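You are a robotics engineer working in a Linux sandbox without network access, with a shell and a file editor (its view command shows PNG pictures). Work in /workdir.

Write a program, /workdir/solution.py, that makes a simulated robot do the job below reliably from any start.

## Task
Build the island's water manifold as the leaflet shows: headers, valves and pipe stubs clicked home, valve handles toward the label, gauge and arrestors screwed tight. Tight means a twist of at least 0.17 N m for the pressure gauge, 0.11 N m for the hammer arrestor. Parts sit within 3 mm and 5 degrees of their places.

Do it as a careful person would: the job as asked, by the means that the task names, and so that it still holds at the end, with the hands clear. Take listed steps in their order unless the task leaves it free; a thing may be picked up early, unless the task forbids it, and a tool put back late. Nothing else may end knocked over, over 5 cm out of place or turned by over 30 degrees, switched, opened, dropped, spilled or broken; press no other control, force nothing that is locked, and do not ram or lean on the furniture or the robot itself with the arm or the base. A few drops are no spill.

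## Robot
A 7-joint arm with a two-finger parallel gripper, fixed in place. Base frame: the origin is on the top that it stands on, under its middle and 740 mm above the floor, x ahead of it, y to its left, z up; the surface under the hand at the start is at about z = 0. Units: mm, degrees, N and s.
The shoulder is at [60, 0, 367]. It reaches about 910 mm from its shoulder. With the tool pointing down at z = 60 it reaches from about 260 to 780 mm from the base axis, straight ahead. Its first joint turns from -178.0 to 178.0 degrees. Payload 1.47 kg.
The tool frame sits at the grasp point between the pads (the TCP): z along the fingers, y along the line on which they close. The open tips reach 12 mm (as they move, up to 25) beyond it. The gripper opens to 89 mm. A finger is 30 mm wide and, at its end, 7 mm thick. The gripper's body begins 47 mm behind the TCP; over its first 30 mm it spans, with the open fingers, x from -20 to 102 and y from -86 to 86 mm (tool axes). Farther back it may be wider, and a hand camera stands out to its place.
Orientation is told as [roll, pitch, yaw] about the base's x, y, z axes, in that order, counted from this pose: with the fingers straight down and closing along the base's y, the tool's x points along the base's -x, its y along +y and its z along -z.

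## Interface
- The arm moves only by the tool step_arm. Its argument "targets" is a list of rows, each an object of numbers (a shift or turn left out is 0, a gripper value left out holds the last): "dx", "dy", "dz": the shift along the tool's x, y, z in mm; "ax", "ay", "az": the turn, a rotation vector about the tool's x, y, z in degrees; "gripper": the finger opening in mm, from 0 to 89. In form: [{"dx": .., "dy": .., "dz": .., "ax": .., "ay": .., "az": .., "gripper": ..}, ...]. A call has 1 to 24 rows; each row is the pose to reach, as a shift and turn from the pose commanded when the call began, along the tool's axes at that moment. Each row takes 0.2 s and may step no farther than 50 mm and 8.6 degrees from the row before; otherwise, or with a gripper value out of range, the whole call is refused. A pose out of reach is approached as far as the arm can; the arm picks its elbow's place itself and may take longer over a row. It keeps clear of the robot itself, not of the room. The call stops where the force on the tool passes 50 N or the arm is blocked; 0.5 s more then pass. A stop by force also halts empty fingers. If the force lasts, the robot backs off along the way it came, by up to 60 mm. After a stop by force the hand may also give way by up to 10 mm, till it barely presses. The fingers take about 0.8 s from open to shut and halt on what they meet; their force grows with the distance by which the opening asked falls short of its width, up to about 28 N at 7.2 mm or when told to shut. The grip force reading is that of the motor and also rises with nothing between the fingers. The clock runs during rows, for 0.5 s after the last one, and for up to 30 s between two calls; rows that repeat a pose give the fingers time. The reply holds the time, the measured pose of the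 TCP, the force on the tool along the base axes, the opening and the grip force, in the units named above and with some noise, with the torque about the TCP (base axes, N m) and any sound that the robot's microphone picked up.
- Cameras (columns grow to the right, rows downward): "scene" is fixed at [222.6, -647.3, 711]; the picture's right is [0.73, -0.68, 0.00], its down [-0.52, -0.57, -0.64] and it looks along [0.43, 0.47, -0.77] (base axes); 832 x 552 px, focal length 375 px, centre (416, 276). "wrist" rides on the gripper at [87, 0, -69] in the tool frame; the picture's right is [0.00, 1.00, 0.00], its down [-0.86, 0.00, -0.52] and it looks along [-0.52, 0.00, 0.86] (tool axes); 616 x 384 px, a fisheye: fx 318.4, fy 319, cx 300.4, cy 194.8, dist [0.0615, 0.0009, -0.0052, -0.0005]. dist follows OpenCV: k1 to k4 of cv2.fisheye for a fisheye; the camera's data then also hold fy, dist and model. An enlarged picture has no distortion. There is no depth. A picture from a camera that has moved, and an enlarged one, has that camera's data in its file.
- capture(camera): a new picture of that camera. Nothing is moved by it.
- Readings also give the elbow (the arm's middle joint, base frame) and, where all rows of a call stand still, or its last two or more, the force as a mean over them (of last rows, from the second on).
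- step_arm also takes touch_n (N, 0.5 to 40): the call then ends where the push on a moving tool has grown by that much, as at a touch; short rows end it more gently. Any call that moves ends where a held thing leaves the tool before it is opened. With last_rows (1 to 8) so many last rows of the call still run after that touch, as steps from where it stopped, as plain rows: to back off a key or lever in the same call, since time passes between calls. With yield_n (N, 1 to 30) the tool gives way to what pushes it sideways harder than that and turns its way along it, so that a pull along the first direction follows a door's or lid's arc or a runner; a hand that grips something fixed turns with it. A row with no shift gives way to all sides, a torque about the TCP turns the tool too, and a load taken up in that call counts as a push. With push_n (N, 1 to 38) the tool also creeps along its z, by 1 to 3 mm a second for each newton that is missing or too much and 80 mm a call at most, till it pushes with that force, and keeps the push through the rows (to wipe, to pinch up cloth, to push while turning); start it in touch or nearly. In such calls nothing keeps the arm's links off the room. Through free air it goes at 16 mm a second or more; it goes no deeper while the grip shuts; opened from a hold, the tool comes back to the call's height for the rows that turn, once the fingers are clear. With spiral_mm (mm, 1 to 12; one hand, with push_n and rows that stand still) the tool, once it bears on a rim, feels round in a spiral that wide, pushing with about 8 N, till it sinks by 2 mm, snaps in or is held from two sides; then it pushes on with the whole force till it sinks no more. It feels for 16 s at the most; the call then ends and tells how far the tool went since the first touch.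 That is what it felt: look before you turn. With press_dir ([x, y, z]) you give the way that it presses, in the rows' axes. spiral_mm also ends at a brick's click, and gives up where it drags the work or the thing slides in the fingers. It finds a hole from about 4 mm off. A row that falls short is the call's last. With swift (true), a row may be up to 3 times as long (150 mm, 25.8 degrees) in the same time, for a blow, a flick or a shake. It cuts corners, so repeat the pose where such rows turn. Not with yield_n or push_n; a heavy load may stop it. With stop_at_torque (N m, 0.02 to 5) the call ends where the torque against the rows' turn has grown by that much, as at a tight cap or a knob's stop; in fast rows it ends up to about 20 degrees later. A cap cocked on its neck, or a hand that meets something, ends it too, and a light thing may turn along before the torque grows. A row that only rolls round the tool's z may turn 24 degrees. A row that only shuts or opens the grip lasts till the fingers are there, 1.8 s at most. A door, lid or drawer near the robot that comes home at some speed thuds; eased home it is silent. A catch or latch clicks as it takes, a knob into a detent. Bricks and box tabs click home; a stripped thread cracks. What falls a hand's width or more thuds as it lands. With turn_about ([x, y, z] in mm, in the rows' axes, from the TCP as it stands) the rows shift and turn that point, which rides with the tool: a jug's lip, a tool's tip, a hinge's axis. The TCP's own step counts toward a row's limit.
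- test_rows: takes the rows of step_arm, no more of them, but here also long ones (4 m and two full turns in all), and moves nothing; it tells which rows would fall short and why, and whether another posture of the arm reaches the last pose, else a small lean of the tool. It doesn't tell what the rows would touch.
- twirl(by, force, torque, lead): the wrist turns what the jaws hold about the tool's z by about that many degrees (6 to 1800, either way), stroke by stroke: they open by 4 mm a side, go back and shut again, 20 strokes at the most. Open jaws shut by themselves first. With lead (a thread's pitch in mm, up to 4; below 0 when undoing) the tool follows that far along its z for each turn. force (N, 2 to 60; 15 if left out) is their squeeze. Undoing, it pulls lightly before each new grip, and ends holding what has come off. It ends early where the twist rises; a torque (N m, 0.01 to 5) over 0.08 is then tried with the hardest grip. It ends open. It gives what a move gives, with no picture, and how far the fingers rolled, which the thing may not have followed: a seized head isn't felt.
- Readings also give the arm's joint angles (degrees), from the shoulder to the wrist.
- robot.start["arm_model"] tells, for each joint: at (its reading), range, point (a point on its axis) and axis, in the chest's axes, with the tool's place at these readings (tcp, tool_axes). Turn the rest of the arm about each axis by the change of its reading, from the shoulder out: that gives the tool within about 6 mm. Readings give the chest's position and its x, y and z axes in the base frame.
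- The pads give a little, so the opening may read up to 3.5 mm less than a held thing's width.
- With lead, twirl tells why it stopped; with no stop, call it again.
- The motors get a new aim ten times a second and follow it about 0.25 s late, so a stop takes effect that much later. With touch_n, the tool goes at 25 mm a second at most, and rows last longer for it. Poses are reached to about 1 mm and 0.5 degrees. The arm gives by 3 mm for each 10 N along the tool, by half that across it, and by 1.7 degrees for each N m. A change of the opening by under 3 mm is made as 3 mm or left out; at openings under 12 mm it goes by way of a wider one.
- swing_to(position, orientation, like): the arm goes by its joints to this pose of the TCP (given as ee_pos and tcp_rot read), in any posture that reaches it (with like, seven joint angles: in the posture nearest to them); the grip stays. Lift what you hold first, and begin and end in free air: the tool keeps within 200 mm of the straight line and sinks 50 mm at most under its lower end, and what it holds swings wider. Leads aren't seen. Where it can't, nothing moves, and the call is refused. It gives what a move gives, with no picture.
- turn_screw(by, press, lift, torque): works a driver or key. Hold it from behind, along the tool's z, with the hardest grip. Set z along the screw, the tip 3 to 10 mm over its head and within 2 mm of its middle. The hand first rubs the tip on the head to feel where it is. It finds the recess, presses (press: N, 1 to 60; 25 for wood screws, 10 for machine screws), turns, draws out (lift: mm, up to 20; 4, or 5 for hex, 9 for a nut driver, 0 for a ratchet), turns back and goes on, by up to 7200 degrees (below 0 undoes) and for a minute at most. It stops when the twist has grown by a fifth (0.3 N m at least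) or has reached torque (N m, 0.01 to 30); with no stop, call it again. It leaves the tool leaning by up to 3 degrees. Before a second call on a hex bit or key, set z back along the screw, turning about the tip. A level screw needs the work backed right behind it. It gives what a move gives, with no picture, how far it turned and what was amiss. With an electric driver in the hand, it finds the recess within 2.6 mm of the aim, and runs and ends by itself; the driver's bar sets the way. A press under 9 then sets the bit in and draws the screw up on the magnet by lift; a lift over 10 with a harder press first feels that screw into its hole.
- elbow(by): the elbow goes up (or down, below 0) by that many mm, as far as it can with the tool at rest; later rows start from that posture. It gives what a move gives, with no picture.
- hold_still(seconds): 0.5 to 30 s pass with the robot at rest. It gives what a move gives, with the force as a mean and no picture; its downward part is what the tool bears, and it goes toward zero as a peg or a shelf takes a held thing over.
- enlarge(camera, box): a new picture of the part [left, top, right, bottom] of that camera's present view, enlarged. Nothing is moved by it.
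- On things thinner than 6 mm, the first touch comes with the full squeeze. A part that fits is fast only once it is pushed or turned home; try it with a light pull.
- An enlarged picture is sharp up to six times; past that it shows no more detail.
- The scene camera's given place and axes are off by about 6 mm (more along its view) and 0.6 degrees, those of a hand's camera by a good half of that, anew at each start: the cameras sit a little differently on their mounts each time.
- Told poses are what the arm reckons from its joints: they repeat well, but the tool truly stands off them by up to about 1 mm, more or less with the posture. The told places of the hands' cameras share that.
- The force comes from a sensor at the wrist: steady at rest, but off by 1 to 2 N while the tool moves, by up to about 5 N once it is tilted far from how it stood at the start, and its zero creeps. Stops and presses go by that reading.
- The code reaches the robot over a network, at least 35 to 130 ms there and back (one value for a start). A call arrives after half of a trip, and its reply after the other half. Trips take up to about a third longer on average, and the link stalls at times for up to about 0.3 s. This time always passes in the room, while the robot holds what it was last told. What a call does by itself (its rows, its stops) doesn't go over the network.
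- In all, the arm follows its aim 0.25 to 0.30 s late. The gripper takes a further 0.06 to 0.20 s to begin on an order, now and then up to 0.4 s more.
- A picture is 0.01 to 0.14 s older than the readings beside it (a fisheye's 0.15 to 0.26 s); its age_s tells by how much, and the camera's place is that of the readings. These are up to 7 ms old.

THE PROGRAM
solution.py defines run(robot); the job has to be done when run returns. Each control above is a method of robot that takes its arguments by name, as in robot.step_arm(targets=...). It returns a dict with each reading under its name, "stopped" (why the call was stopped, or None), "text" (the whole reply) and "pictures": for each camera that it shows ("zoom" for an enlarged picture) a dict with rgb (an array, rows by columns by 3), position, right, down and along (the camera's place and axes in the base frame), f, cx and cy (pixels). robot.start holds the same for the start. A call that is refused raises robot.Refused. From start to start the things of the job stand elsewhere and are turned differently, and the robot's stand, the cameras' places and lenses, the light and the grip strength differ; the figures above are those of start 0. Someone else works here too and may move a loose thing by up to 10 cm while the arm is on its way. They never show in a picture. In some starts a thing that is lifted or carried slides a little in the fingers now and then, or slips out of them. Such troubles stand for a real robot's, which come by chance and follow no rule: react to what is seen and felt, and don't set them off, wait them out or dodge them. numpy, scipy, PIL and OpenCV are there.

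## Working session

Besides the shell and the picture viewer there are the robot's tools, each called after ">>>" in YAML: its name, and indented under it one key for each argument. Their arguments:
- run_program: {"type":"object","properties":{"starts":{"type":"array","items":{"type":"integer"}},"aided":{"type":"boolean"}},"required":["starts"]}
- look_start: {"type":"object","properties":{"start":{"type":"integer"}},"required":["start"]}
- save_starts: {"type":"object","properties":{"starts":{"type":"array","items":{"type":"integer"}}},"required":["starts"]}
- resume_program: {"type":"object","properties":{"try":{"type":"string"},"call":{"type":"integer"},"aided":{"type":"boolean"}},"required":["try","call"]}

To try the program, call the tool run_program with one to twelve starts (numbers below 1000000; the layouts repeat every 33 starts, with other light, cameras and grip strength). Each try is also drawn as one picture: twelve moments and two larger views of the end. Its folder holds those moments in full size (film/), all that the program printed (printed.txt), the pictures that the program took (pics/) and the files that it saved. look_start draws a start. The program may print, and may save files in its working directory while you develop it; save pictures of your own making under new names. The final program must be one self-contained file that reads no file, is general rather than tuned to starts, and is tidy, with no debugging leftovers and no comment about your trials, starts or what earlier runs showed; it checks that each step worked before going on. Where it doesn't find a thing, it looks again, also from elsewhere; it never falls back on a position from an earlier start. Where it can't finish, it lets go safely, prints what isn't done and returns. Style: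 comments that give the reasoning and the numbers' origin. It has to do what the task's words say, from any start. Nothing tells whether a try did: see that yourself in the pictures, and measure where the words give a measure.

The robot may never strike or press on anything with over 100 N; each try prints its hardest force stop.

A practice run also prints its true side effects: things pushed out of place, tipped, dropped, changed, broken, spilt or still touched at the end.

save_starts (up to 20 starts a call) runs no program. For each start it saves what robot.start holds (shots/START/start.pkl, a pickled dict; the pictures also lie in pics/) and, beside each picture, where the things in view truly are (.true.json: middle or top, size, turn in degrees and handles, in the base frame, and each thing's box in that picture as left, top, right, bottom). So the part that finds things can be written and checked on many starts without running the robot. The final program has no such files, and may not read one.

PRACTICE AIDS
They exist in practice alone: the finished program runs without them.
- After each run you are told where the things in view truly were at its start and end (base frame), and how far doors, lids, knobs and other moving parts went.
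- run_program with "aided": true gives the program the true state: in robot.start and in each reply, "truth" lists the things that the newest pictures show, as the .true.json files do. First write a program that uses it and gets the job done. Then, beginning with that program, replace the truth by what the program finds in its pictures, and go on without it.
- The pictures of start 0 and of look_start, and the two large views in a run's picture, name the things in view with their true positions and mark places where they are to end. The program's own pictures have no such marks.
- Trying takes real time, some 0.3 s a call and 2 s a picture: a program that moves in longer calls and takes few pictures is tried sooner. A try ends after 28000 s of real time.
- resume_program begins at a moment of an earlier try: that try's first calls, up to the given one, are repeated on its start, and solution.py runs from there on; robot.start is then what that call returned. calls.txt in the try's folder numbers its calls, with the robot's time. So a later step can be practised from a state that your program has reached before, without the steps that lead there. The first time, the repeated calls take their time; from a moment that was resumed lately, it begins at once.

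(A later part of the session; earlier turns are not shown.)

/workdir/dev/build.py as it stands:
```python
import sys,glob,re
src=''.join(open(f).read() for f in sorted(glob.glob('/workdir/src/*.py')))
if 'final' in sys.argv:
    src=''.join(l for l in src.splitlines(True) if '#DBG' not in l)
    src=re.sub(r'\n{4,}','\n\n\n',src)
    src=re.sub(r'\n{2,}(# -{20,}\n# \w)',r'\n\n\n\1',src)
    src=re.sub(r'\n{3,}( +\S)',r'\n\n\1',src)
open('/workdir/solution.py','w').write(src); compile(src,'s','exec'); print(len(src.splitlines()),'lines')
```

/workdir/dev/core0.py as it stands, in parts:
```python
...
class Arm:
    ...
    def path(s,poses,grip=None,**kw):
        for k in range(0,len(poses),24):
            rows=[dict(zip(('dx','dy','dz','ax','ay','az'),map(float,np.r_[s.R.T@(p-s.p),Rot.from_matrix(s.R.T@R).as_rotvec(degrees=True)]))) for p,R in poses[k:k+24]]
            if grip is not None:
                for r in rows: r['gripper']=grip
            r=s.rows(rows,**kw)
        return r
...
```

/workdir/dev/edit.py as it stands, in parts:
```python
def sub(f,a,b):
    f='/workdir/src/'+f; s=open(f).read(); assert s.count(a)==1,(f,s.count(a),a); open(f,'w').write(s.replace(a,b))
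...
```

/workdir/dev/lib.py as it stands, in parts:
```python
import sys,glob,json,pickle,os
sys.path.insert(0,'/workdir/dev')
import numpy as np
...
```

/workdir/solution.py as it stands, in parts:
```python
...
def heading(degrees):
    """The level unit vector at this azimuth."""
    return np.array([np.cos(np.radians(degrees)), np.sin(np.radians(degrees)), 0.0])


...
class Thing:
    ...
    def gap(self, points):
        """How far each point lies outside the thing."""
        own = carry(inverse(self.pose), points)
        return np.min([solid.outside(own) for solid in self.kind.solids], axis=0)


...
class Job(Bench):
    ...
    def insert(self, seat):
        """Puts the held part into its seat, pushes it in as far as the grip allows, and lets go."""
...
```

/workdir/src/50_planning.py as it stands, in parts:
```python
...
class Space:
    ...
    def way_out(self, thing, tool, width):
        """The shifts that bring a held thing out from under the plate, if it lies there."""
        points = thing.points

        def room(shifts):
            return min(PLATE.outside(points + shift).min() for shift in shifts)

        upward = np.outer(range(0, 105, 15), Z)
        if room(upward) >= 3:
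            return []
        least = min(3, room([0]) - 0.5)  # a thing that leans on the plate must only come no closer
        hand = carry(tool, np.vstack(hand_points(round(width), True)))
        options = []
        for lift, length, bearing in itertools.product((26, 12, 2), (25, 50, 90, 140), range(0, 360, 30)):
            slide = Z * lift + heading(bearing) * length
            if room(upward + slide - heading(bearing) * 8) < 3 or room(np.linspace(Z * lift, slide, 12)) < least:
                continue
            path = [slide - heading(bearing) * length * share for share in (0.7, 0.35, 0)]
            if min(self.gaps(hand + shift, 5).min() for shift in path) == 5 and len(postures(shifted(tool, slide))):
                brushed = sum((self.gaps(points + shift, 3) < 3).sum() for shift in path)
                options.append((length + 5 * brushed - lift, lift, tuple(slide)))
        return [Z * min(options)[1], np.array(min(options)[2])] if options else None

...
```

```bash
cd /workdir && python3 - <<'E'
import sys; sys.path.insert(0,'/workdir/dev')
from edit import *
sub('50_planning.py','        def room(shifts):','        def gap(shifts):')
sub('50_planning.py','if room(upward) >= 3:','if gap(upward) >= 3:')
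sub('50_planning.py','min(3, room([0]) - 0.5)','min(3, gap([0]) - 0.5)')
sub('50_planning.py','if room(upward + slide - heading(bearing) * 8) < 3 or room(np.linspace','if gap(upward + slide - heading(bearing) * 8) < 3 or gap(np.linspace')
E
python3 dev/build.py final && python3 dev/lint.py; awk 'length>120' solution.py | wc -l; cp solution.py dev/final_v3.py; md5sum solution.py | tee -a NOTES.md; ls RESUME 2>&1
```

```text
2675 lines
undefined set()
0
c8f32400168fca912cd8f33a2e603482  solution.py
ls: cannot access 'RESUME': No such file or directory
```

>>> run_program:
  starts: [71003,152919,233341,384765,466128,547592]

```text
start 71003: the program ran to its end; ended at 2516 s after 1554 calls; force stops 1, the hardest at 50 N; side effects: none; picture: runs/066_start71003/film.png
truly, at the start (base frame, mm): cold header middle [450.0, 31.0, 31.0], turned -179.0 degrees; hot header middle [466.0, 130.0, 20.0], turned -178.0 degrees; hammer arrestor middle [489.0, 189.0, 13.0], turned -51.0 degrees; hammer arrestor middle [310.0, 182.0, 13.0], turned 169.0 degrees; pressure gauge middle [379.0, 286.0, 26.0], turned 172.0 degrees; blue valve middle [246.0, -477.0, 13.0], turned 177.0 degrees; blue valve middle [392.0, -377.0, 13.0], turned 60.0 degrees; blue valve middle [117.0, -650.0, 13.0], turned -51.0 degrees; red valve middle [373.0, -727.0, 13.0], turned -117.0 degrees; red valve middle [475.0, -491.0, 13.0], turned -87.0 degrees; blue pipe stub middle [309.0, -626.0, 48.0], turned -86.0 degrees; blue pipe stub middle [409.0, -619.0, 48.0], turned -86.0 degrees; blue pipe stub middle [509.0, -613.0, 48.0], turned -86.0 degrees; red pipe stub middle [359.0, -623.0, 48.0], turned -86.0 degrees; red pipe stub middle [459.0, -616.0, 48.0], turned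 -86.0 degrees; pipe holder middle [409.0, -619.0, 15.0], turned -86.0 degrees
truly, at the end (base frame, mm): cold header middle [215.0, -204.0, 52.0], turned -90.0 degrees; hot header middle [315.0, -240.0, 52.0], turned -90.0 degrees; hammer arrestor middle [215.0, -157.0, 109.0], turned 35.0 degrees; hammer arrestor middle [315.0, -157.0, 109.0], turned -116.0 degrees; pressure gauge middle [215.0, -87.0, 86.0], turned 152.0 degrees; blue valve middle [207.0, -275.0, 93.0], turned -91.0 degrees; blue valve middle [207.0, -335.0, 93.0], turned -90.0 degrees; blue valve middle [207.0, -215.0, 93.0], turned -89.0 degrees; red valve middle [307.0, -275.0, 93.0], turned -90.0 degrees; red valve middle [307.0, -335.0, 93.0], turned -91.0 degrees; blue pipe stub middle [215.0, -275.0, 143.0], turned 58.0 degrees; blue pipe stub middle [215.0, -335.0, 143.0], turned 51.0 degrees; blue pipe stub middle [215.0, -215.0, 143.0], turned 133.0 degrees; red pipe stub middle [315.0, -335.0, 143.0], turned 147.0 degrees; red pipe stub middle [315.0, -274.0, 143.0], turned 50.0 degrees; manifold leaflet middle [574.0, -220.0, 133.0], turned -90.0 degrees
truly, parts that move: battery charger battery release key turns from 0 (shut) to 12 (open) degrees: -0 at the start, -0 to -0 on the way, -0 at the end
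The manifold is built.

start 152919: the program ran to its end; ended at 2137 s after 1295 calls; force stops 0; side effects: none; picture: runs/066_start152919/film.png
truly, at the start (base frame, mm): cold header middle [488.0, 151.0, 31.0], turned 173.0 degrees; hot header middle [406.0, 355.0, 20.0], turned -180.0 degrees; hammer arrestor middle [310.0, 109.0, 13.0], turned -106.0 degrees; hammer arrestor middle [186.0, 334.0, 13.0], turned -99.0 degrees; pressure gauge middle [247.0, 107.0, 26.0], turned 79.0 degrees; blue valve middle [311.0, -524.0, 13.0], turned 93.0 degrees; blue valve middle [462.0, -455.0, 13.0], turned -12.0 degrees; blue valve middle [189.0, -377.0, 13.0], turned 121.0 degrees; red valve middle [305.0, -422.0, 13.0], turned 26.0 degrees; red valve middle [385.0, -372.0, 13.0], turned 2.0 degrees; blue pipe stub middle [182.0, -620.0, 48.0], turned -83.0 degrees; blue pipe stub middle [281.0, -607.0, 48.0], turned -83.0 degrees; blue pipe stub middle [380.0, -594.0, 48.0], turned -83.0 degrees; red pipe stub middle [231.0, -614.0, 48.0], turned -83.0 degrees; red pipe stub middle [331.0, -601.0, 48.0], turned -83.0 degrees; gauge holder middle [310.0, 265.0, 12.0], turned -90.0 degrees
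truly, at the end (base frame, mm): cold header middle [215.0, -154.0, 52.0], turned -90.0 degrees; hot header middle [315.0, -190.0, 52.0], turned -90.0 degrees; hammer arrestor middle [215.0, -107.0, 109.0], turned 56.0 degrees; hammer arrestor middle [315.0, -107.0, 109.0], turned -87.0 degrees; pressure gauge middle [215.0, -37.0, 86.0], turned 41.0 degrees; blue valve middle [207.0, -225.0, 93.0], turned -90.0 degrees; blue valve middle [207.0, -285.0, 93.0], turned -90.0 degrees; blue valve middle [207.0, -165.0, 93.0], turned -90.0 degrees; red valve middle [307.0, -225.0, 93.0], turned -93.0 degrees; red valve middle [307.0, -286.0, 93.0], turned -87.0 degrees; blue pipe stub middle [215.0, -165.0, 143.0], turned 165.0 degrees; blue pipe stub middle [215.0, -225.0, 143.0], turned 163.0 degrees; blue pipe stub middle [215.0, -285.0, 143.0], turned 155.0 degrees; red pipe stub middle [315.0, -225.0, 143.0], turned 41.0 degrees; red pipe stub middle [315.0, -286.0, 143.0], turned -170.0 degrees; manifold leaflet middle [554.0, -174.0, 133.0], turned -84.0 degrees
The manifold is built.

start 233341: the program ran to its end; ended at 2179 s after 1444 calls; force stops 0; side effects: none; picture: runs/066_start233341/film.png
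truly, at the start (base frame, mm): cold header middle [241.0, 211.0, 31.0], turned 1.0 degrees; hot header middle [226.0, 310.0, 31.0], turned -12.0 degrees; hammer arrestor middle [205.0, 468.0, 12.0], turned 165.0 degrees; hammer arrestor middle [430.0, 397.0, 12.0], turned -20.0 degrees; pressure gauge middle [443.0, 463.0, 26.0], turned 114.0 degrees; blue valve middle [234.0, -593.0, 13.0], turned 54.0 degrees; blue valve middle [496.0, -524.0, 13.0], turned 146.0 degrees; blue valve middle [419.0, -146.0, 13.0], turned -153.0 degrees; red valve middle [176.0, -488.0, 13.0], turned 7.0 degrees; red valve middle [410.0, -383.0, 13.0], turned -51.0 degrees; blue pipe stub middle [106.0, -334.0, 48.0], turned -95.0 degrees; blue pipe stub middle [206.0, -342.0, 48.0], turned -95.0 degrees; blue pipe stub middle [305.0, -350.0, 48.0], turned -95.0 degrees; red pipe stub middle [156.0, -338.0, 48.0], turned -95.0 degrees; red pipe stub middle [256.0, -346.0, 48.0], turned -95.0 degrees; manifold leaflet middle [574.0, -70.0, 133.0], turned -90.0 degrees
truly, at the end (base frame, mm): cold header middle [215.0, -54.0, 52.0], turned -90.0 degrees; hot header middle [315.0, -90.0, 52.0], turned -90.0 degrees; hammer arrestor middle [315.0, -7.0, 109.0], turned -89.0 degrees; hammer arrestor middle [215.0, -7.0, 109.0], turned 74.0 degrees; pressure gauge middle [215.0, 63.0, 86.0], turned -31.0 degrees; blue valve middle [207.0, -65.0, 93.0], turned -91.0 degrees; blue valve middle [207.0, -185.0, 93.0], turned -90.0 degrees; blue valve middle [207.0, -125.0, 93.0], turned -89.0 degrees; red valve middle [307.0, -125.0, 93.0], turned -90.0 degrees; red valve middle [307.0, -185.0, 93.0], turned -89.0 degrees; blue pipe stub middle [215.0, -185.0, 143.0], turned -13.0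 degrees; blue pipe stub middle [215.0, -65.0, 143.0], turned -3.0 degrees; blue pipe stub middle [215.0, -125.0, 143.0], turned -177.0 degrees; red pipe stub middle [315.0, -185.0, 143.0], turned -81.0 degrees; red pipe stub middle [315.0, -125.0, 143.0], turned -126.0 degrees; manifold leaflet middle [576.0, -70.0, 133.0], turned -91.0 degrees
The manifold is built.

start 384765: the program ran to its end; ended at 2014 s after 1322 calls; force stops 0; side effects: none; picture: runs/066_start384765/film.png
truly, at the start (base frame, mm): cold header middle [302.0, 111.0, 31.0], turned 7.0 degrees; hot header middle [412.0, 214.0, 20.0], turned -6.0 degrees; hammer arrestor middle [547.0, 178.0, 13.0], turned 139.0 degrees; hammer arrestor middle [358.0, 367.0, 13.0], turned -5.0 degrees; pressure gauge middle [187.0, 377.0, 26.0], turned -178.0 degrees; blue valve middle [162.0, -620.0, 13.0], turned 35.0 degrees; blue valve middle [395.0, -148.0, 13.0], turned -47.0 degrees; blue valve middle [385.0, -318.0, 13.0], turned 134.0 degrees; red valve middle [94.0, -356.0, 13.0], turned -89.0 degrees; red valve middle [538.0, -407.0, 13.0], turned 5.0 degrees; blue pipe stub middle [149.0, -520.0, 48.0], turned -91.0 degrees; blue pipe stub middle [249.0, -521.0, 48.0], turned -91.0 degrees; blue pipe stub middle [349.0, -523.0, 48.0], turned -91.0 degrees; red pipe stub middle [199.0, -521.0, 48.0], turned -91.0 degrees; red pipe stub middle [299.0, -522.0, 48.0], turned -91.0 degrees; gauge holder middle [310.0, 315.0, 12.0], turned -90.0 degrees
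truly, at the end (base frame, mm): cold header middle [215.0, -104.0, 52.0], turned -90.0 degrees; hot header middle [315.0, -140.0, 52.0], turned -90.0 degrees; hammer arrestor middle [215.0, -57.0, 109.0], turned -17.0 degrees; hammer arrestor middle [315.0, -57.0, 109.0], turned 13.0 degrees; pressure gauge middle [215.0, 13.0, 86.0], turned 122.0 degrees; blue valve middle [207.0, -235.0, 93.0], turned -90.0 degrees; blue valve middle [207.0, -175.0, 93.0], turned -92.0 degrees; blue valve middle [207.0, -115.0, 93.0], turned -91.0 degrees; red valve middle [307.0, -175.0, 93.0], turned -89.0 degrees; red valve middle [307.0, -235.0, 93.0], turned -90.0 degrees; blue pipe stub middle [215.0, -235.0, 143.0], turned 43.0 degrees; blue pipe stub middle [215.0, -175.0, 143.0], turned -168.0 degrees; blue pipe stub middle [215.0, -115.0, 143.0], turned -165.0 degrees; red pipe stub middle [315.0, -235.0, 143.0], turned 1.0 degrees; red pipe stub middle [315.0, -175.0, 143.0], turned 18.0 degrees; manifold leaflet middle [574.0, -120.0, 133.0], turned -90.0 degrees
The manifold is built.

start 466128: the program ran to its end; ended at 2534 s after 1622 calls; force stops 2, the hardest at 53 N; side effects: none; picture: runs/066_start466128/film.png
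truly, at the start (base frame, mm): cold header middle [292.0, 40.0, 31.0], turned -5.0 degrees; hot header middle [294.0, 130.0, 31.0], turned 7.0 degrees; hammer arrestor middle [451.0, 80.0, 12.0], turned -178.0 degrees; hammer arrestor middle [153.0, 270.0, 13.0], turned 146.0 degrees; pressure gauge middle [411.0, 277.0, 26.0], turned -62.0 degrees; blue valve middle [85.0, -573.0, 13.0], turned -40.0 degrees; blue valve middle [103.0, -473.0, 13.0], turned 141.0 degrees; blue valve middle [407.0, -719.0, 13.0], turned -94.0 degrees; red valve middle [493.0, -538.0, 13.0], turned 18.0 degrees; red valve middle [336.0, -460.0, 13.0], turned -152.0 degrees; blue pipe stub middle [220.0, -625.0, 48.0], turned -90.0 degrees; blue pipe stub middle [320.0, -625.0, 48.0], turned -90.0 degrees; blue pipe stub middle [420.0, -625.0, 48.0], turned -90.0 degrees; red pipe stub middle [270.0, -625.0, 48.0], turned -90.0 degrees; red pipe stub middle [370.0, -625.0, 48.0], turned -90.0 degrees; manifold leaflet middle [529.0, -237.0, 133.0], turned -96.0 degrees
truly, at the end (base frame, mm): cold header middle [215.0, -204.0, 52.0], turned -90.0 degrees; hot header middle [315.0, -240.0, 52.0], turned -90.0 degrees; hammer arrestor middle [215.0, -157.0, 109.0], turned -54.0 degrees; hammer arrestor middle [315.0, -157.0, 109.0], turned -2.0 degrees; pressure gauge middle [215.0, -87.0, 86.0], turned -83.0 degrees; blue valve middle [207.0, -215.0, 93.0], turned -89.0 degrees; blue valve middle [207.0, -335.0, 93.0], turned -90.0 degrees; blue valve middle [207.0, -275.0, 93.0], turned -91.0 degrees; red valve middle [307.0, -335.0, 93.0], turned -89.0 degrees; red valve middle [307.0, -275.0, 93.0], turned -89.0 degrees; blue pipe stub middle [215.0, -215.0, 143.0], turned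 138.0 degrees; blue pipe stub middle [215.0, -275.0, 143.0], turned 57.0 degrees; blue pipe stub middle [215.0, -335.0, 143.0], turned 120.0 degrees; red pipe stub middle [315.0, -275.0, 143.0], turned 123.0 degrees; red pipe stub middle [315.0, -335.0, 143.0], turned 162.0 degrees; manifold leaflet middle [529.0, -237.0, 133.0], turned -96.0 degrees
truly, parts that move: battery charger battery release key turns from 0 (shut) to 12 (open) degrees: -0 at the start, -0 to -0 on the way, -0 at the end
The manifold is built.

start 547592: the program ran to its end; ended at 1882 s after 1237 calls; force stops 1, the hardest at 50 N; side effects: none; picture: runs/066_start547592/film.png
truly, at the start (base frame, mm): cold header middle [278.0, 29.0, 31.0], turned 8.0 degrees; hot header middle [235.0, 135.0, 31.0], turned -3.0 degrees; hammer arrestor middle [517.0, 135.0, 13.0], turned 41.0 degrees; hammer arrestor middle [399.0, 275.0, 13.0], turned -19.0 degrees; pressure gauge middle [174.0, 292.0, 26.0], turned 2.0 degrees; blue valve middle [330.0, -431.0, 13.0], turned -115.0 degrees; blue valve middle [408.0, -337.0, 13.0], turned -20.0 degrees; blue valve middle [124.0, -355.0, 13.0], turned 161.0 degrees; red valve middle [462.0, -531.0, 13.0], turned 73.0 degrees; red valve middle [300.0, -739.0, 13.0], turned -6.0 degrees; blue pipe stub middle [254.0, -616.0, 48.0], turned -86.0 degrees; blue pipe stub middle [353.0, -609.0, 48.0], turned -86.0 degrees; blue pipe stub middle [453.0, -602.0, 48.0], turned -86.0 degrees; red pipe stub middle [303.0, -613.0, 48.0], turned -86.0 degrees; red pipe stub middle [403.0, -606.0, 48.0], turned -86.0 degrees; manifold leaflet middle [561.0, -246.0, 133.0], turned -92.0 degrees
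truly, at the end (base frame, mm): cold header middle [215.0, -204.0, 52.0], turned -90.0 degrees; hot header middle [315.0, -240.0, 52.0], turned -90.0 degrees; hammer arrestor middle [315.0, -157.0, 109.0], turned 89.0 degrees; hammer arrestor middle [215.0, -157.0, 109.0], turned 1.0 degrees; pressure gauge middle [215.0, -87.0, 86.0], turned -84.0 degrees; blue valve middle [207.0, -275.0, 93.0], turned -90.0 degrees; blue valve middle [207.0, -335.0, 93.0], turned -89.0 degrees; blue valve middle [207.0, -215.0, 93.0], turned -90.0 degrees; red valve middle [307.0, -275.0, 93.0], turned -90.0 degrees; red valve middle [307.0, -335.0, 93.0], turned -89.0 degrees; blue pipe stub middle [215.0, -215.0, 143.0], turned 54.0 degrees; blue pipe stub middle [215.0, -335.0, 143.0], turned 94.0 degrees; blue pipe stub middle [215.0, -275.0, 143.0], turned 144.0 degrees; red pipe stub middle [315.0, -275.0, 143.0], turned 87.0 degrees; red pipe stub middle [314.0, -335.0, 143.0], turned 172.0 degrees; manifold leaflet middle [561.0, -246.0, 133.0], turned -92.0 degrees
The manifold is built.
```

```bash
cd /workdir; md5sum solution.py; python3 - <<'E'
from PIL import Image, ImageDraw
S=[71003,152919,233341,384765,466128,547592]
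M=Image.new('RGB',(3*532,2*332))
for k,s in enumerate(S):
    im=Image.open(f'/workdir/runs/066_start{s}/film.png').convert('RGB'); w,h=im.size
    c=im.crop((w//2,600,w,h)).resize((532,332)); ImageDraw.Draw(c).text((4,4),str(s),fill=(0,255,255)); M.paste(c,((k%3)*532,(k//3)*332))
M.save('/tmp/s.png')
E
cat dev/ev.py
```

```text
c8f32400168fca912cd8f33a2e603482  solution.py
import glob,json,re,os,sys
import numpy as np
num=lambda f:int(os.path.basename(f).split('_')[0])
for d in sorted(glob.glob('runs/05[78]_*')+glob.glob('runs/043_*')):
    calls=[l.split() for l in open(d+'/calls.txt')]
    pics=sorted((f for f in glob.glob(d+'/pics/*.json') if 'true' not in f and num(f)),key=num)
    idx=[i for i,c in enumerate(calls) if c[3] in('capture','enlarge')]
    out=[];last=-99
    for k,(i,f) in enumerate(zip(idx,pics)):
        j=json.load(open(f)); t=float(calls[i][1])
        if calls[i][3]!='capture' or t<100 or i>len(calls)-3: continue
        dist=j['position'][2]/-j['along'][2]
        if 372<dist<388:
            if t-last>40: out.append((t,num(f),round(dist),''.join({'step_arm':'s','swing_to':'w','hold_still':'h','capture':'C','enlarge':'E'}.get(c[3],'?') for c in calls[max(0,i-34):i+1])))
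            last=t
    log=[l.strip()[8:] for l in open(d+'/log.txt') if 'SETBACK' in l] if os.path.exists(d+'/log.txt') else ''
    print(d[5:],log)
    for o in out: print('    ',*o)
```

View /tmp/s.png

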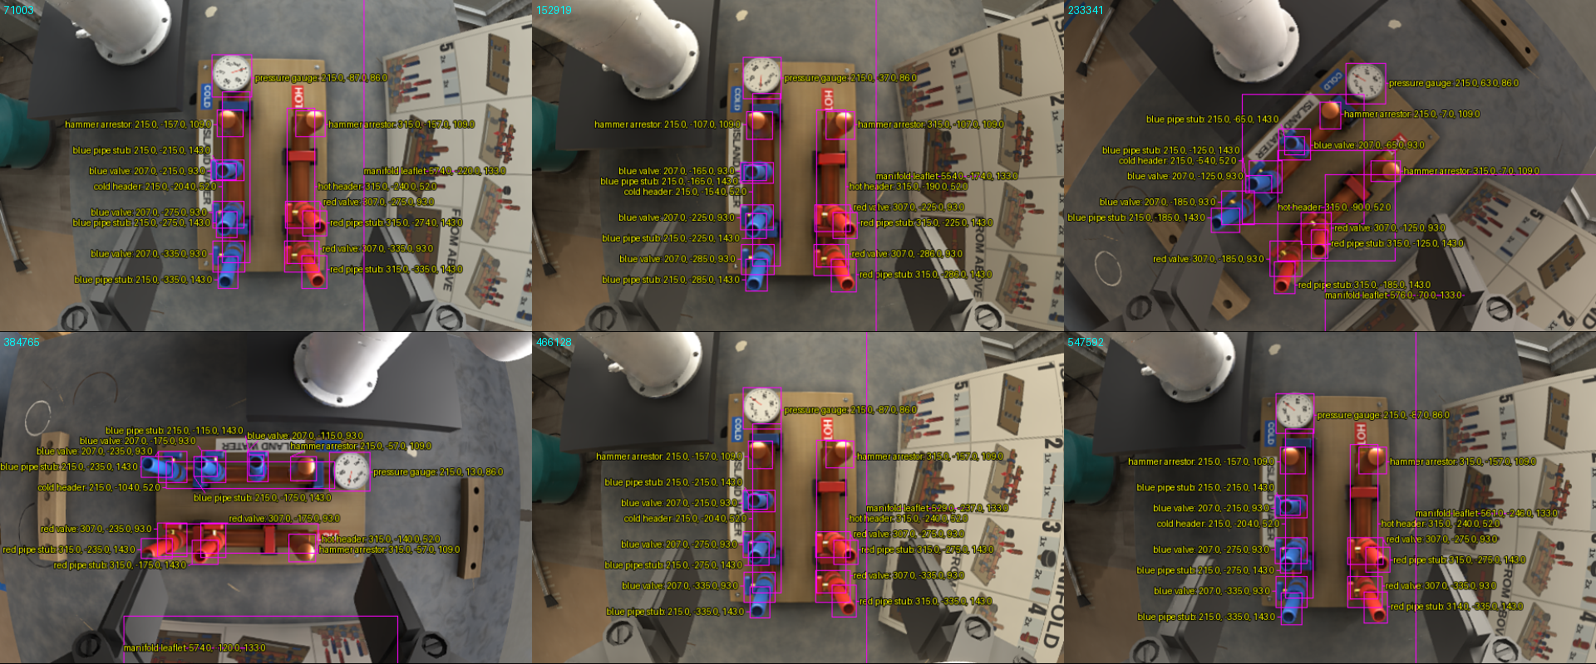

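```bash
cd /workdir && md5sum solution.py dev/final_v3.py && ls RESUME* 2>/dev/null; ls runs | tail -8; cat dev/ev.py
```

```text
c8f32400168fca912cd8f33a2e603482  solution.py
c8f32400168fca912cd8f33a2e603482  dev/final_v3.py
064_start77391
065_start256649
066_start152919
066_start233341
066_start384765
066_start466128
066_start547592
066_start71003
import glob,json,re,os,sys
import numpy as np
num=lambda f:int(os.path.basename(f).split('_')[0])
for d in sorted(glob.glob('runs/05[78]_*')+glob.glob('runs/043_*')):
    calls=[l.split() for l in open(d+'/calls.txt')]
    pics=sorted((f for f in glob.glob(d+'/pics/*.json') if 'true' not in f and num(f)),key=num)
    idx=[i for i,c in enumerate(calls) if c[3] in('capture','enlarge')]
    out=[];last=-99
    for k,(i,f) in enumerate(zip(idx,pics)):
        j=json.load(open(f)); t=float(calls[i][1])
        if calls[i][3]!='capture' or t<100 or i>len(calls)-3: continue
        dist=j['position'][2]/-j['along'][2]
        if 372<dist<388:
            if t-last>40: out.append((t,num(f),round(dist),''.join({'step_arm':'s','swing_to':'w','hold_still':'h','capture':'C','enlarge':'E'}.get(c[3],'?') for c in calls[max(0,i-34):i+1])))
            last=t
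    log=[l.strip()[8:] for l in open(d+'/log.txt') if 'SETBACK' in l] if os.path.exists(d+'/log.txt') else ''
    print(d[5:],log)
    for o in out: print('    ',*o)
```

>>> run_program:
  starts: [628051,709416,790883,871247,952610,983374]

```text
start 628051: the program ran to its end; ended at 2963 s after 1842 calls; force stops 0; side effects: none; picture: runs/067_start628051/film.png
truly, at the start (base frame, mm): cold header middle [281.0, 64.0, 31.0], turned 4.0 degrees; hot header middle [264.0, 168.0, 31.0], turned 4.0 degrees; hammer arrestor middle [322.0, 306.0, 13.0], turned -94.0 degrees; hammer arrestor middle [206.0, 349.0, 13.0], turned -94.0 degrees; pressure gauge middle [470.0, 261.0, 26.0], turned 119.0 degrees; blue valve middle [593.0, -448.0, 13.0], turned -102.0 degrees; blue valve middle [237.0, -602.0, 13.0], turned -144.0 degrees; blue valve middle [184.0, -367.0, 13.0], turned -76.0 degrees; red valve middle [404.0, -325.0, 13.0], turned 145.0 degrees; red valve middle [406.0, -205.0, 13.0], turned 131.0 degrees; blue pipe stub middle [210.0, -522.0, 48.0], turned -88.0 degrees; blue pipe stub middle [310.0, -518.0, 48.0], turned -88.0 degrees; blue pipe stub middle [409.0, -514.0, 48.0], turned -88.0 degrees; red pipe stub middle [260.0, -520.0, 48.0], turned -88.0 degrees; red pipe stub middle [359.0, -516.0, 48.0], turned -88.0 degrees; manifold leaflet middle [579.0, -174.0, 133.0], turned -91.0 degrees
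truly, at the end (base frame, mm): cold header middle [215.0, -154.0, 52.0], turned -90.0 degrees; hot header middle [315.0, -190.0, 52.0], turned -90.0 degrees; hammer arrestor middle [215.0, -107.0, 109.0], turned 114.0 degrees; hammer arrestor middle [315.0, -107.0, 109.0], turned 5.0 degrees; pressure gauge middle [362.0, 47.0, 34.0], turned 177.0 degrees; blue valve middle [207.0, -285.0, 93.0], turned -89.0 degrees; blue valve middle [207.0, -225.0, 93.0], turned -91.0 degrees; blue valve middle [207.0, -165.0, 93.0], turned -89.0 degrees; red valve middle [307.0, -225.0, 93.0], turned -89.0 degrees; red valve middle [308.0, -285.0, 93.0], turned -90.0 degrees; blue pipe stub middle [215.0, -165.0, 143.0], turned 61.0 degrees; blue pipe stub middle [215.0, -285.0, 143.0], turned -78.0 degrees; blue pipe stub middle [215.0, -225.0, 143.0], turned 60.0 degrees; red pipe stub middle [316.0, -285.0, 143.0], turned 109.0 degrees; red pipe stub middle [315.0, -225.0, 143.0], turned 12.0 degrees; manifold leaflet middle [579.0, -174.0, 133.0], turned -91.0 degrees
Not done: one gauge (the hand can't get at the gauge).

start 709416: the program ran to its end; ended at 1881 s after 1278 calls; force stops 0; side effects: none; picture: runs/067_start709416/film.png
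truly, at the start (base frame, mm): cold header middle [286.0, 54.0, 31.0], turned -2.0 degrees; hot header middle [380.0, 176.0, 31.0], turned -16.0 degrees; hammer arrestor middle [516.0, 112.0, 13.0], turned -84.0 degrees; hammer arrestor middle [366.0, 341.0, 13.0], turned -103.0 degrees; pressure gauge middle [179.0, 345.0, 26.0], turned 85.0 degrees; blue valve middle [152.0, -419.0, 13.0], turned 116.0 degrees; blue valve middle [330.0, -423.0, 13.0], turned 119.0 degrees; blue valve middle [482.0, -439.0, 13.0], turned 37.0 degrees; red valve middle [316.0, -700.0, 13.0], turned -105.0 degrees; red valve middle [200.0, -677.0, 13.0], turned 66.0 degrees; blue pipe stub middle [309.0, -575.0, 48.0], turned -90.0 degrees; blue pipe stub middle [409.0, -575.0, 48.0], turned -90.0 degrees; blue pipe stub middle [509.0, -576.0, 48.0], turned -90.0 degrees; red pipe stub middle [359.0, -575.0, 48.0], turned -90.0 degrees; red pipe stub middle [459.0, -576.0, 48.0], turned -90.0 degrees; manifold leaflet middle [570.0, -172.0, 133.0], turned -93.0 degrees
truly, at the end (base frame, mm): cold header middle [215.0, -154.0, 52.0], turned -90.0 degrees; hot header middle [315.0, -190.0, 52.0], turned -90.0 degrees; hammer arrestor middle [215.0, -107.0, 109.0], turned -15.0 degrees; hammer arrestor middle [315.0, -107.0, 109.0], turned -58.0 degrees; pressure gauge middle [215.0, -37.0, 86.0], turned 42.0 degrees; blue valve middle [207.0, -165.0, 93.0], turned -89.0 degrees; blue valve middle [207.0, -225.0, 93.0], turned -90.0 degrees; blue valve middle [207.0, -285.0, 93.0], turned -88.0 degrees; red valve middle [307.0, -285.0, 93.0], turned -89.0 degrees; red valve middle [307.0, -225.0, 93.0], turned -90.0 degrees; blue pipe stub middle [214.0, -225.0, 143.0], turned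 158.0 degrees; blue pipe stub middle [215.0, -285.0, 143.0], turned 152.0 degrees; blue pipe stub middle [215.0, -165.0, 143.0], turned 118.0 degrees; red pipe stub middle [315.0, -285.0, 143.0], turned 121.0 degrees; red pipe stub middle [315.0, -225.0, 143.0], turned 164.0 degrees; manifold leaflet middle [570.0, -172.0, 133.0], turned -93.0 degrees
truly, parts that move: battery charger battery release key turns from 0 (shut) to 12 (open) degrees: -0 at the start, -0 to -0 on the way, -0 at the end
The manifold is built.

start 790883: the program ran to its end; ended at 1861 s after 1235 calls; force stops 0; side effects: none; picture: runs/067_start790883/film.png
truly, at the start (base frame, mm): cold header middle [372.0, 212.0, 31.0], turned 2.0 degrees; hot header middle [232.0, 285.0, 31.0], turned 2.0 degrees; hammer arrestor middle [468.0, 389.0, 13.0], turned -144.0 degrees; hammer arrestor middle [242.0, 144.0, 12.0], turned 80.0 degrees; pressure gauge middle [196.0, 452.0, 26.0], turned -16.0 degrees; blue valve middle [100.0, -476.0, 13.0], turned -53.0 degrees; blue valve middle [116.0, -285.0, 13.0], turned -100.0 degrees; blue valve middle [409.0, 48.0, 13.0], turned -127.0 degrees; red valve middle [261.0, -554.0, 13.0], turned 26.0 degrees; red valve middle [400.0, -80.0, 13.0], turned -71.0 degrees; blue pipe stub middle [314.0, -423.0, 48.0], turned -56.0 degrees; blue pipe stub middle [396.0, -367.0, 48.0], turned -56.0 degrees; blue pipe stub middle [479.0, -310.0, 48.0], turned -56.0 degrees; red pipe stub middle [355.0, -395.0, 48.0], turned -56.0 degrees; red pipe stub middle [437.0, -338.0, 48.0], turned -56.0 degrees; pipe holder middle [396.0, -367.0, 15.0], turned -56.0 degrees
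truly, at the end (base frame, mm): cold header middle [215.0, -54.0, 52.0], turned -90.0 degrees; hot header middle [315.0, -90.0, 52.0], turned -90.0 degrees; hammer arrestor middle [315.0, -7.0, 109.0], turned -53.0 degrees; hammer arrestor middle [215.0, -7.0, 109.0], turned 52.0 degrees; pressure gauge middle [215.0, 63.0, 86.0], turned -8.0 degrees; blue valve middle [207.0, -125.0, 93.0], turned -90.0 degrees; blue valve middle [207.0, -65.0, 93.0], turned -89.0 degrees; blue valve middle [207.0, -185.0, 93.0], turned -90.0 degrees; red valve middle [307.0, -125.0, 93.0], turned -90.0 degrees; red valve middle [307.0, -185.0, 93.0], turned -89.0 degrees; blue pipe stub middle [215.0, -65.0, 143.0], turned 64.0 degrees; blue pipe stub middle [215.0, -185.0, 143.0], turned 14.0 degrees; blue pipe stub middle [215.0, -125.0, 143.0], turned -12.0 degrees; red pipe stub middle [315.0, -185.0, 143.0], turned -57.0 degrees; red pipe stub middle [315.0, -125.0, 143.0], turned 25.0 degrees; manifold leaflet middle [578.0, -43.0, 133.0], turned -90.0 degrees
The manifold is built.

start 871247: the program ran to its end; ended at 2082 s after 1346 calls; force stops 0; side effects: none; picture: runs/067_start871247/film.png
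truly, at the start (base frame, mm): cold header middle [348.0, 143.0, 31.0], turned -4.0 degrees; hot header middle [398.0, 234.0, 20.0], turned -1.0 degrees; hammer arrestor middle [584.0, 341.0, 13.0], turned -22.0 degrees; hammer arrestor middle [374.0, 93.0, 13.0], turned 12.0 degrees; pressure gauge middle [227.0, 390.0, 26.0], turned -17.0 degrees; blue valve middle [329.0, -448.0, 13.0], turned 105.0 degrees; blue valve middle [327.0, -604.0, 13.0], turned -110.0 degrees; blue valve middle [401.0, -351.0, 13.0], turned 176.0 degrees; red valve middle [216.0, -312.0, 13.0], turned 90.0 degrees; red valve middle [401.0, -140.0, 13.0], turned -102.0 degrees; blue pipe stub middle [220.0, -525.0, 48.0], turned -90.0 degrees; blue pipe stub middle [320.0, -525.0, 48.0], turned -90.0 degrees; blue pipe stub middle [420.0, -525.0, 48.0], turned -90.0 degrees; red pipe stub middle [270.0, -525.0, 48.0], turned -90.0 degrees; red pipe stub middle [370.0, -525.0, 48.0], turned -90.0 degrees; gauge holder middle [382.0, 317.0, 12.0], turned -85.0 degrees
truly, at the end (base frame, mm): cold header middle [215.0, -104.0, 52.0], turned -90.0 degrees; hot header middle [315.0, -140.0, 52.0], turned -90.0 degrees; hammer arrestor middle [215.0, -57.0, 109.0], turned -3.0 degrees; hammer arrestor middle [315.0, -57.0, 109.0], turned -99.0 degrees; pressure gauge middle [215.0, 13.0, 86.0], turned -64.0 degrees; blue valve middle [207.0, -175.0, 93.0], turned -89.0 degrees; blue valve middle [207.0, -235.0, 93.0], turned -89.0 degrees; blue valve middle [207.0, -115.0, 93.0], turned -90.0 degrees; red valve middle [307.0, -235.0, 93.0], turned -90.0 degrees; red valve middle [307.0, -175.0, 93.0], turned -89.0 degrees; blue pipe stub middle [214.0, -115.0, 143.0], turned 36.0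 degrees; blue pipe stub middle [215.0, -235.0, 143.0], turned -180.0 degrees; blue pipe stub middle [215.0, -175.0, 143.0], turned 156.0 degrees; red pipe stub middle [315.0, -175.0, 143.0], turned 64.0 degrees; red pipe stub middle [315.0, -235.0, 143.0], turned -16.0 degrees; manifold leaflet middle [574.0, -120.0, 133.0], turned -90.0 degrees
The manifold is built.

start 952610: the program ran to its end; ended at 1935 s after 1295 calls; force stops 0; side effects: none; picture: runs/067_start952610/film.png
truly, at the start (base frame, mm): cold header middle [288.0, 113.0, 31.0], turned 5.0 degrees; hot header middle [276.0, 231.0, 31.0], turned -12.0 degrees; hammer arrestor middle [484.0, 244.0, 12.0], turned 49.0 degrees; hammer arrestor middle [479.0, 299.0, 13.0], turned -153.0 degrees; pressure gauge middle [326.0, 379.0, 26.0], turned -140.0 degrees; blue valve middle [340.0, -372.0, 13.0], turned 180.0 degrees; blue valve middle [473.0, -442.0, 13.0], turned 123.0 degrees; blue valve middle [312.0, -625.0, 13.0], turned 16.0 degrees; red valve middle [386.0, -450.0, 13.0], turned 103.0 degrees; red valve middle [93.0, -347.0, 13.0], turned 16.0 degrees; blue pipe stub middle [220.0, -525.0, 48.0], turned -90.0 degrees; blue pipe stub middle [320.0, -525.0, 48.0], turned -90.0 degrees; blue pipe stub middle [420.0, -525.0, 48.0], turned -90.0 degrees; red pipe stub middle [270.0, -525.0, 48.0], turned -90.0 degrees; red pipe stub middle [370.0, -525.0, 48.0], turned -90.0 degrees; manifold leaflet middle [554.0, -158.0, 133.0], turned -83.0 degrees
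truly, at the end (base frame, mm): cold header middle [215.0, -104.0, 52.0], turned -90.0 degrees; hot header middle [315.0, -140.0, 52.0], turned -90.0 degrees; hammer arrestor middle [215.0, -57.0, 109.0], turned 46.0 degrees; hammer arrestor middle [315.0, -57.0, 109.0], turned -53.0 degrees; pressure gauge middle [215.0, 13.0, 86.0], turned 90.0 degrees; blue valve middle [207.0, -115.0, 93.0], turned -90.0 degrees; blue valve middle [207.0, -175.0, 93.0], turned -90.0 degrees; blue valve middle [207.0, -235.0, 93.0], turned -90.0 degrees; red valve middle [307.0, -175.0, 93.0], turned -90.0 degrees; red valve middle [307.0, -235.0, 93.0], turned -89.0 degrees; blue pipe stub middle [214.0, -175.0, 143.0], turned 14.0 degrees; blue pipe stub middle [215.0, -234.0, 143.0], turned 152.0 degrees; blue pipe stub middle [215.0, -114.0, 143.0], turned 160.0 degrees; red pipe stub middle [315.0, -174.0, 143.0], turned -179.0 degrees; red pipe stub middle [315.0, -235.0, 143.0], turned 7.0 degrees; manifold leaflet middle [554.0, -158.0, 133.0], turned -83.0 degrees
truly, parts that move: battery charger battery release key turns from 0 (shut) to 12 (open) degrees: -0 at the start, -0 to -0 on the way, -0 at the end
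The manifold is built.

start 983374: the program ran to its end; ended at 2278 s after 1426 calls; force stops 1, the hardest at 50 N; side effects: none; picture: runs/067_start983374/film.png
truly, at the start (base frame, mm): cold header middle [140.0, 290.0, 31.0], turned 47.0 degrees; hot header middle [80.0, 354.0, 20.0], turned -136.0 degrees; hammer arrestor middle [16.0, 487.0, 13.0], turned -7.0 degrees; hammer arrestor middle [83.0, 544.0, 13.0], turned -151.0 degrees; pressure gauge middle [259.0, 284.0, 26.0], turned 120.0 degrees; blue valve middle [462.0, 105.0, 13.0], turned 23.0 degrees; blue valve middle [398.0, -285.0, 13.0], turned -63.0 degrees; blue valve middle [574.0, 39.0, 13.0], turned -57.0 degrees; red valve middle [664.0, -32.0, 13.0], turned -40.0 degrees; red valve middle [279.0, -104.0, 15.0], turned 51.0 degrees; blue pipe stub middle [632.0, -236.0, 48.0], turned -32.0 degrees; blue pipe stub middle [685.0, -151.0, 48.0], turned -32.0 degrees; blue pipe stub middle [738.0, -66.0, 48.0], turned -32.0 degrees; red pipe stub middle [658.0, -193.0, 48.0], turned -32.0 degrees; red pipe stub middle [711.0, -108.0, 48.0], turned -32.0 degrees; manifold leaflet middle [527.0, 292.0, 133.0], turned -45.0 degrees
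truly, at the end (base frame, mm): cold header middle [261.0, 43.0, 52.0], turned -45.0 degrees; hot header middle [357.0, 89.0, 52.0], turned -45.0 degrees; hammer arrestor middle [228.0, 76.0, 109.0], turned 105.0 degrees; hammer arrestor middle [298.0, 147.0, 109.0], turned 8.0 degrees; pressure gauge middle [178.0, 126.0, 86.0], turned 68.0 degrees; blue valve middle [306.0, -13.0, 93.0], turned -45.0 degrees; blue valve middle [263.0, 30.0, 93.0], turned -44.0 degrees; blue valve middle [348.0, -55.0, 93.0], turned -44.0 degrees; red valve middle [376.0, 58.0, 93.0], turned -43.0 degrees; red valve middle [419.0, 16.0, 93.0], turned -44.0 degrees; blue pipe stub middle [354.0, -49.0, 143.0], turned -62.0 degrees; blue pipe stub middle [311.0, -7.0, 143.0], turned -138.0 degrees; blue pipe stub middle [269.0, 35.0, 143.0], turned -124.0 degrees; red pipe stub middle [424.0, 21.0, 143.0], turned -137.0 degrees; red pipe stub middle [382.0, 64.0, 143.0], turned 136.0 degrees; manifold leaflet middle [527.0, 292.0, 133.0], turned -45.0 degrees
truly, parts that move: battery charger battery release key turns from 0 (shut) to 12 (open) degrees: -0 at the start, -0 to -0 on the way, -0 at the end
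The manifold is built.
```

```bash
cd /workdir && md5sum solution.py && ls runs | grep ^067 && cat runs/067_start628051/printed.txt && ls runs/067_start628051 && ls runs/067_start628051/pics | wc -l && cat dev/strip.py && head -5 runs/067_start628051/calls.txt
```

```text
c8f32400168fca912cd8f33a2e603482  solution.py
067_start628051
067_start709416
067_start790883
067_start871247
067_start952610
067_start983374
Not done: one gauge (the hand can't get at the gauge).
calls.txt
film
film.png
pics
printed.txt
solution.py
458
import sys,glob,os
from PIL import Image, ImageDraw
num=lambda f:int(os.path.basename(f).split('_')[0])
def pics(d):
    calls=[l.split() for l in open(d+'/calls.txt')]
    fs=sorted((f for f in glob.glob(d+'/pics/*.png') if num(f)),key=num)
    ts=[float(c[1]) for c in calls if c[3] in('capture','enlarge')]
    return list(zip(ts,fs))
def sheet(items,out,cols=6,W=266,H=200):
    M=Image.new('RGB',(cols*W,H*-(-len(items)//cols)))
    for k,(lab,f) in enumerate(items):
        if f is None: continue
        im=Image.open(f).convert('RGB')
        if 'wrist' in f: im=im.crop((60,10,540,374))
        im.thumbnail((W,H)); ImageDraw.Draw(im).text((3,3),lab,fill=(255,255,0)); M.paste(im,((k%cols)*W,(k//cols)*H))
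    M.save(out)
if __name__=='__main__':
    d,a,b=sys.argv[1],float(sys.argv[2]),float(sys.argv[3])
    sheet([(f'{t:.0f}',f) for t,f in pics(d) if a<=t<=b][:42],'/tmp/s.png')
1 0.8 s step_arm
2 2.7 s swing_to
3 4.4 s swing_to
4 6.2 s swing_to
5 7.2 s hold_still
```

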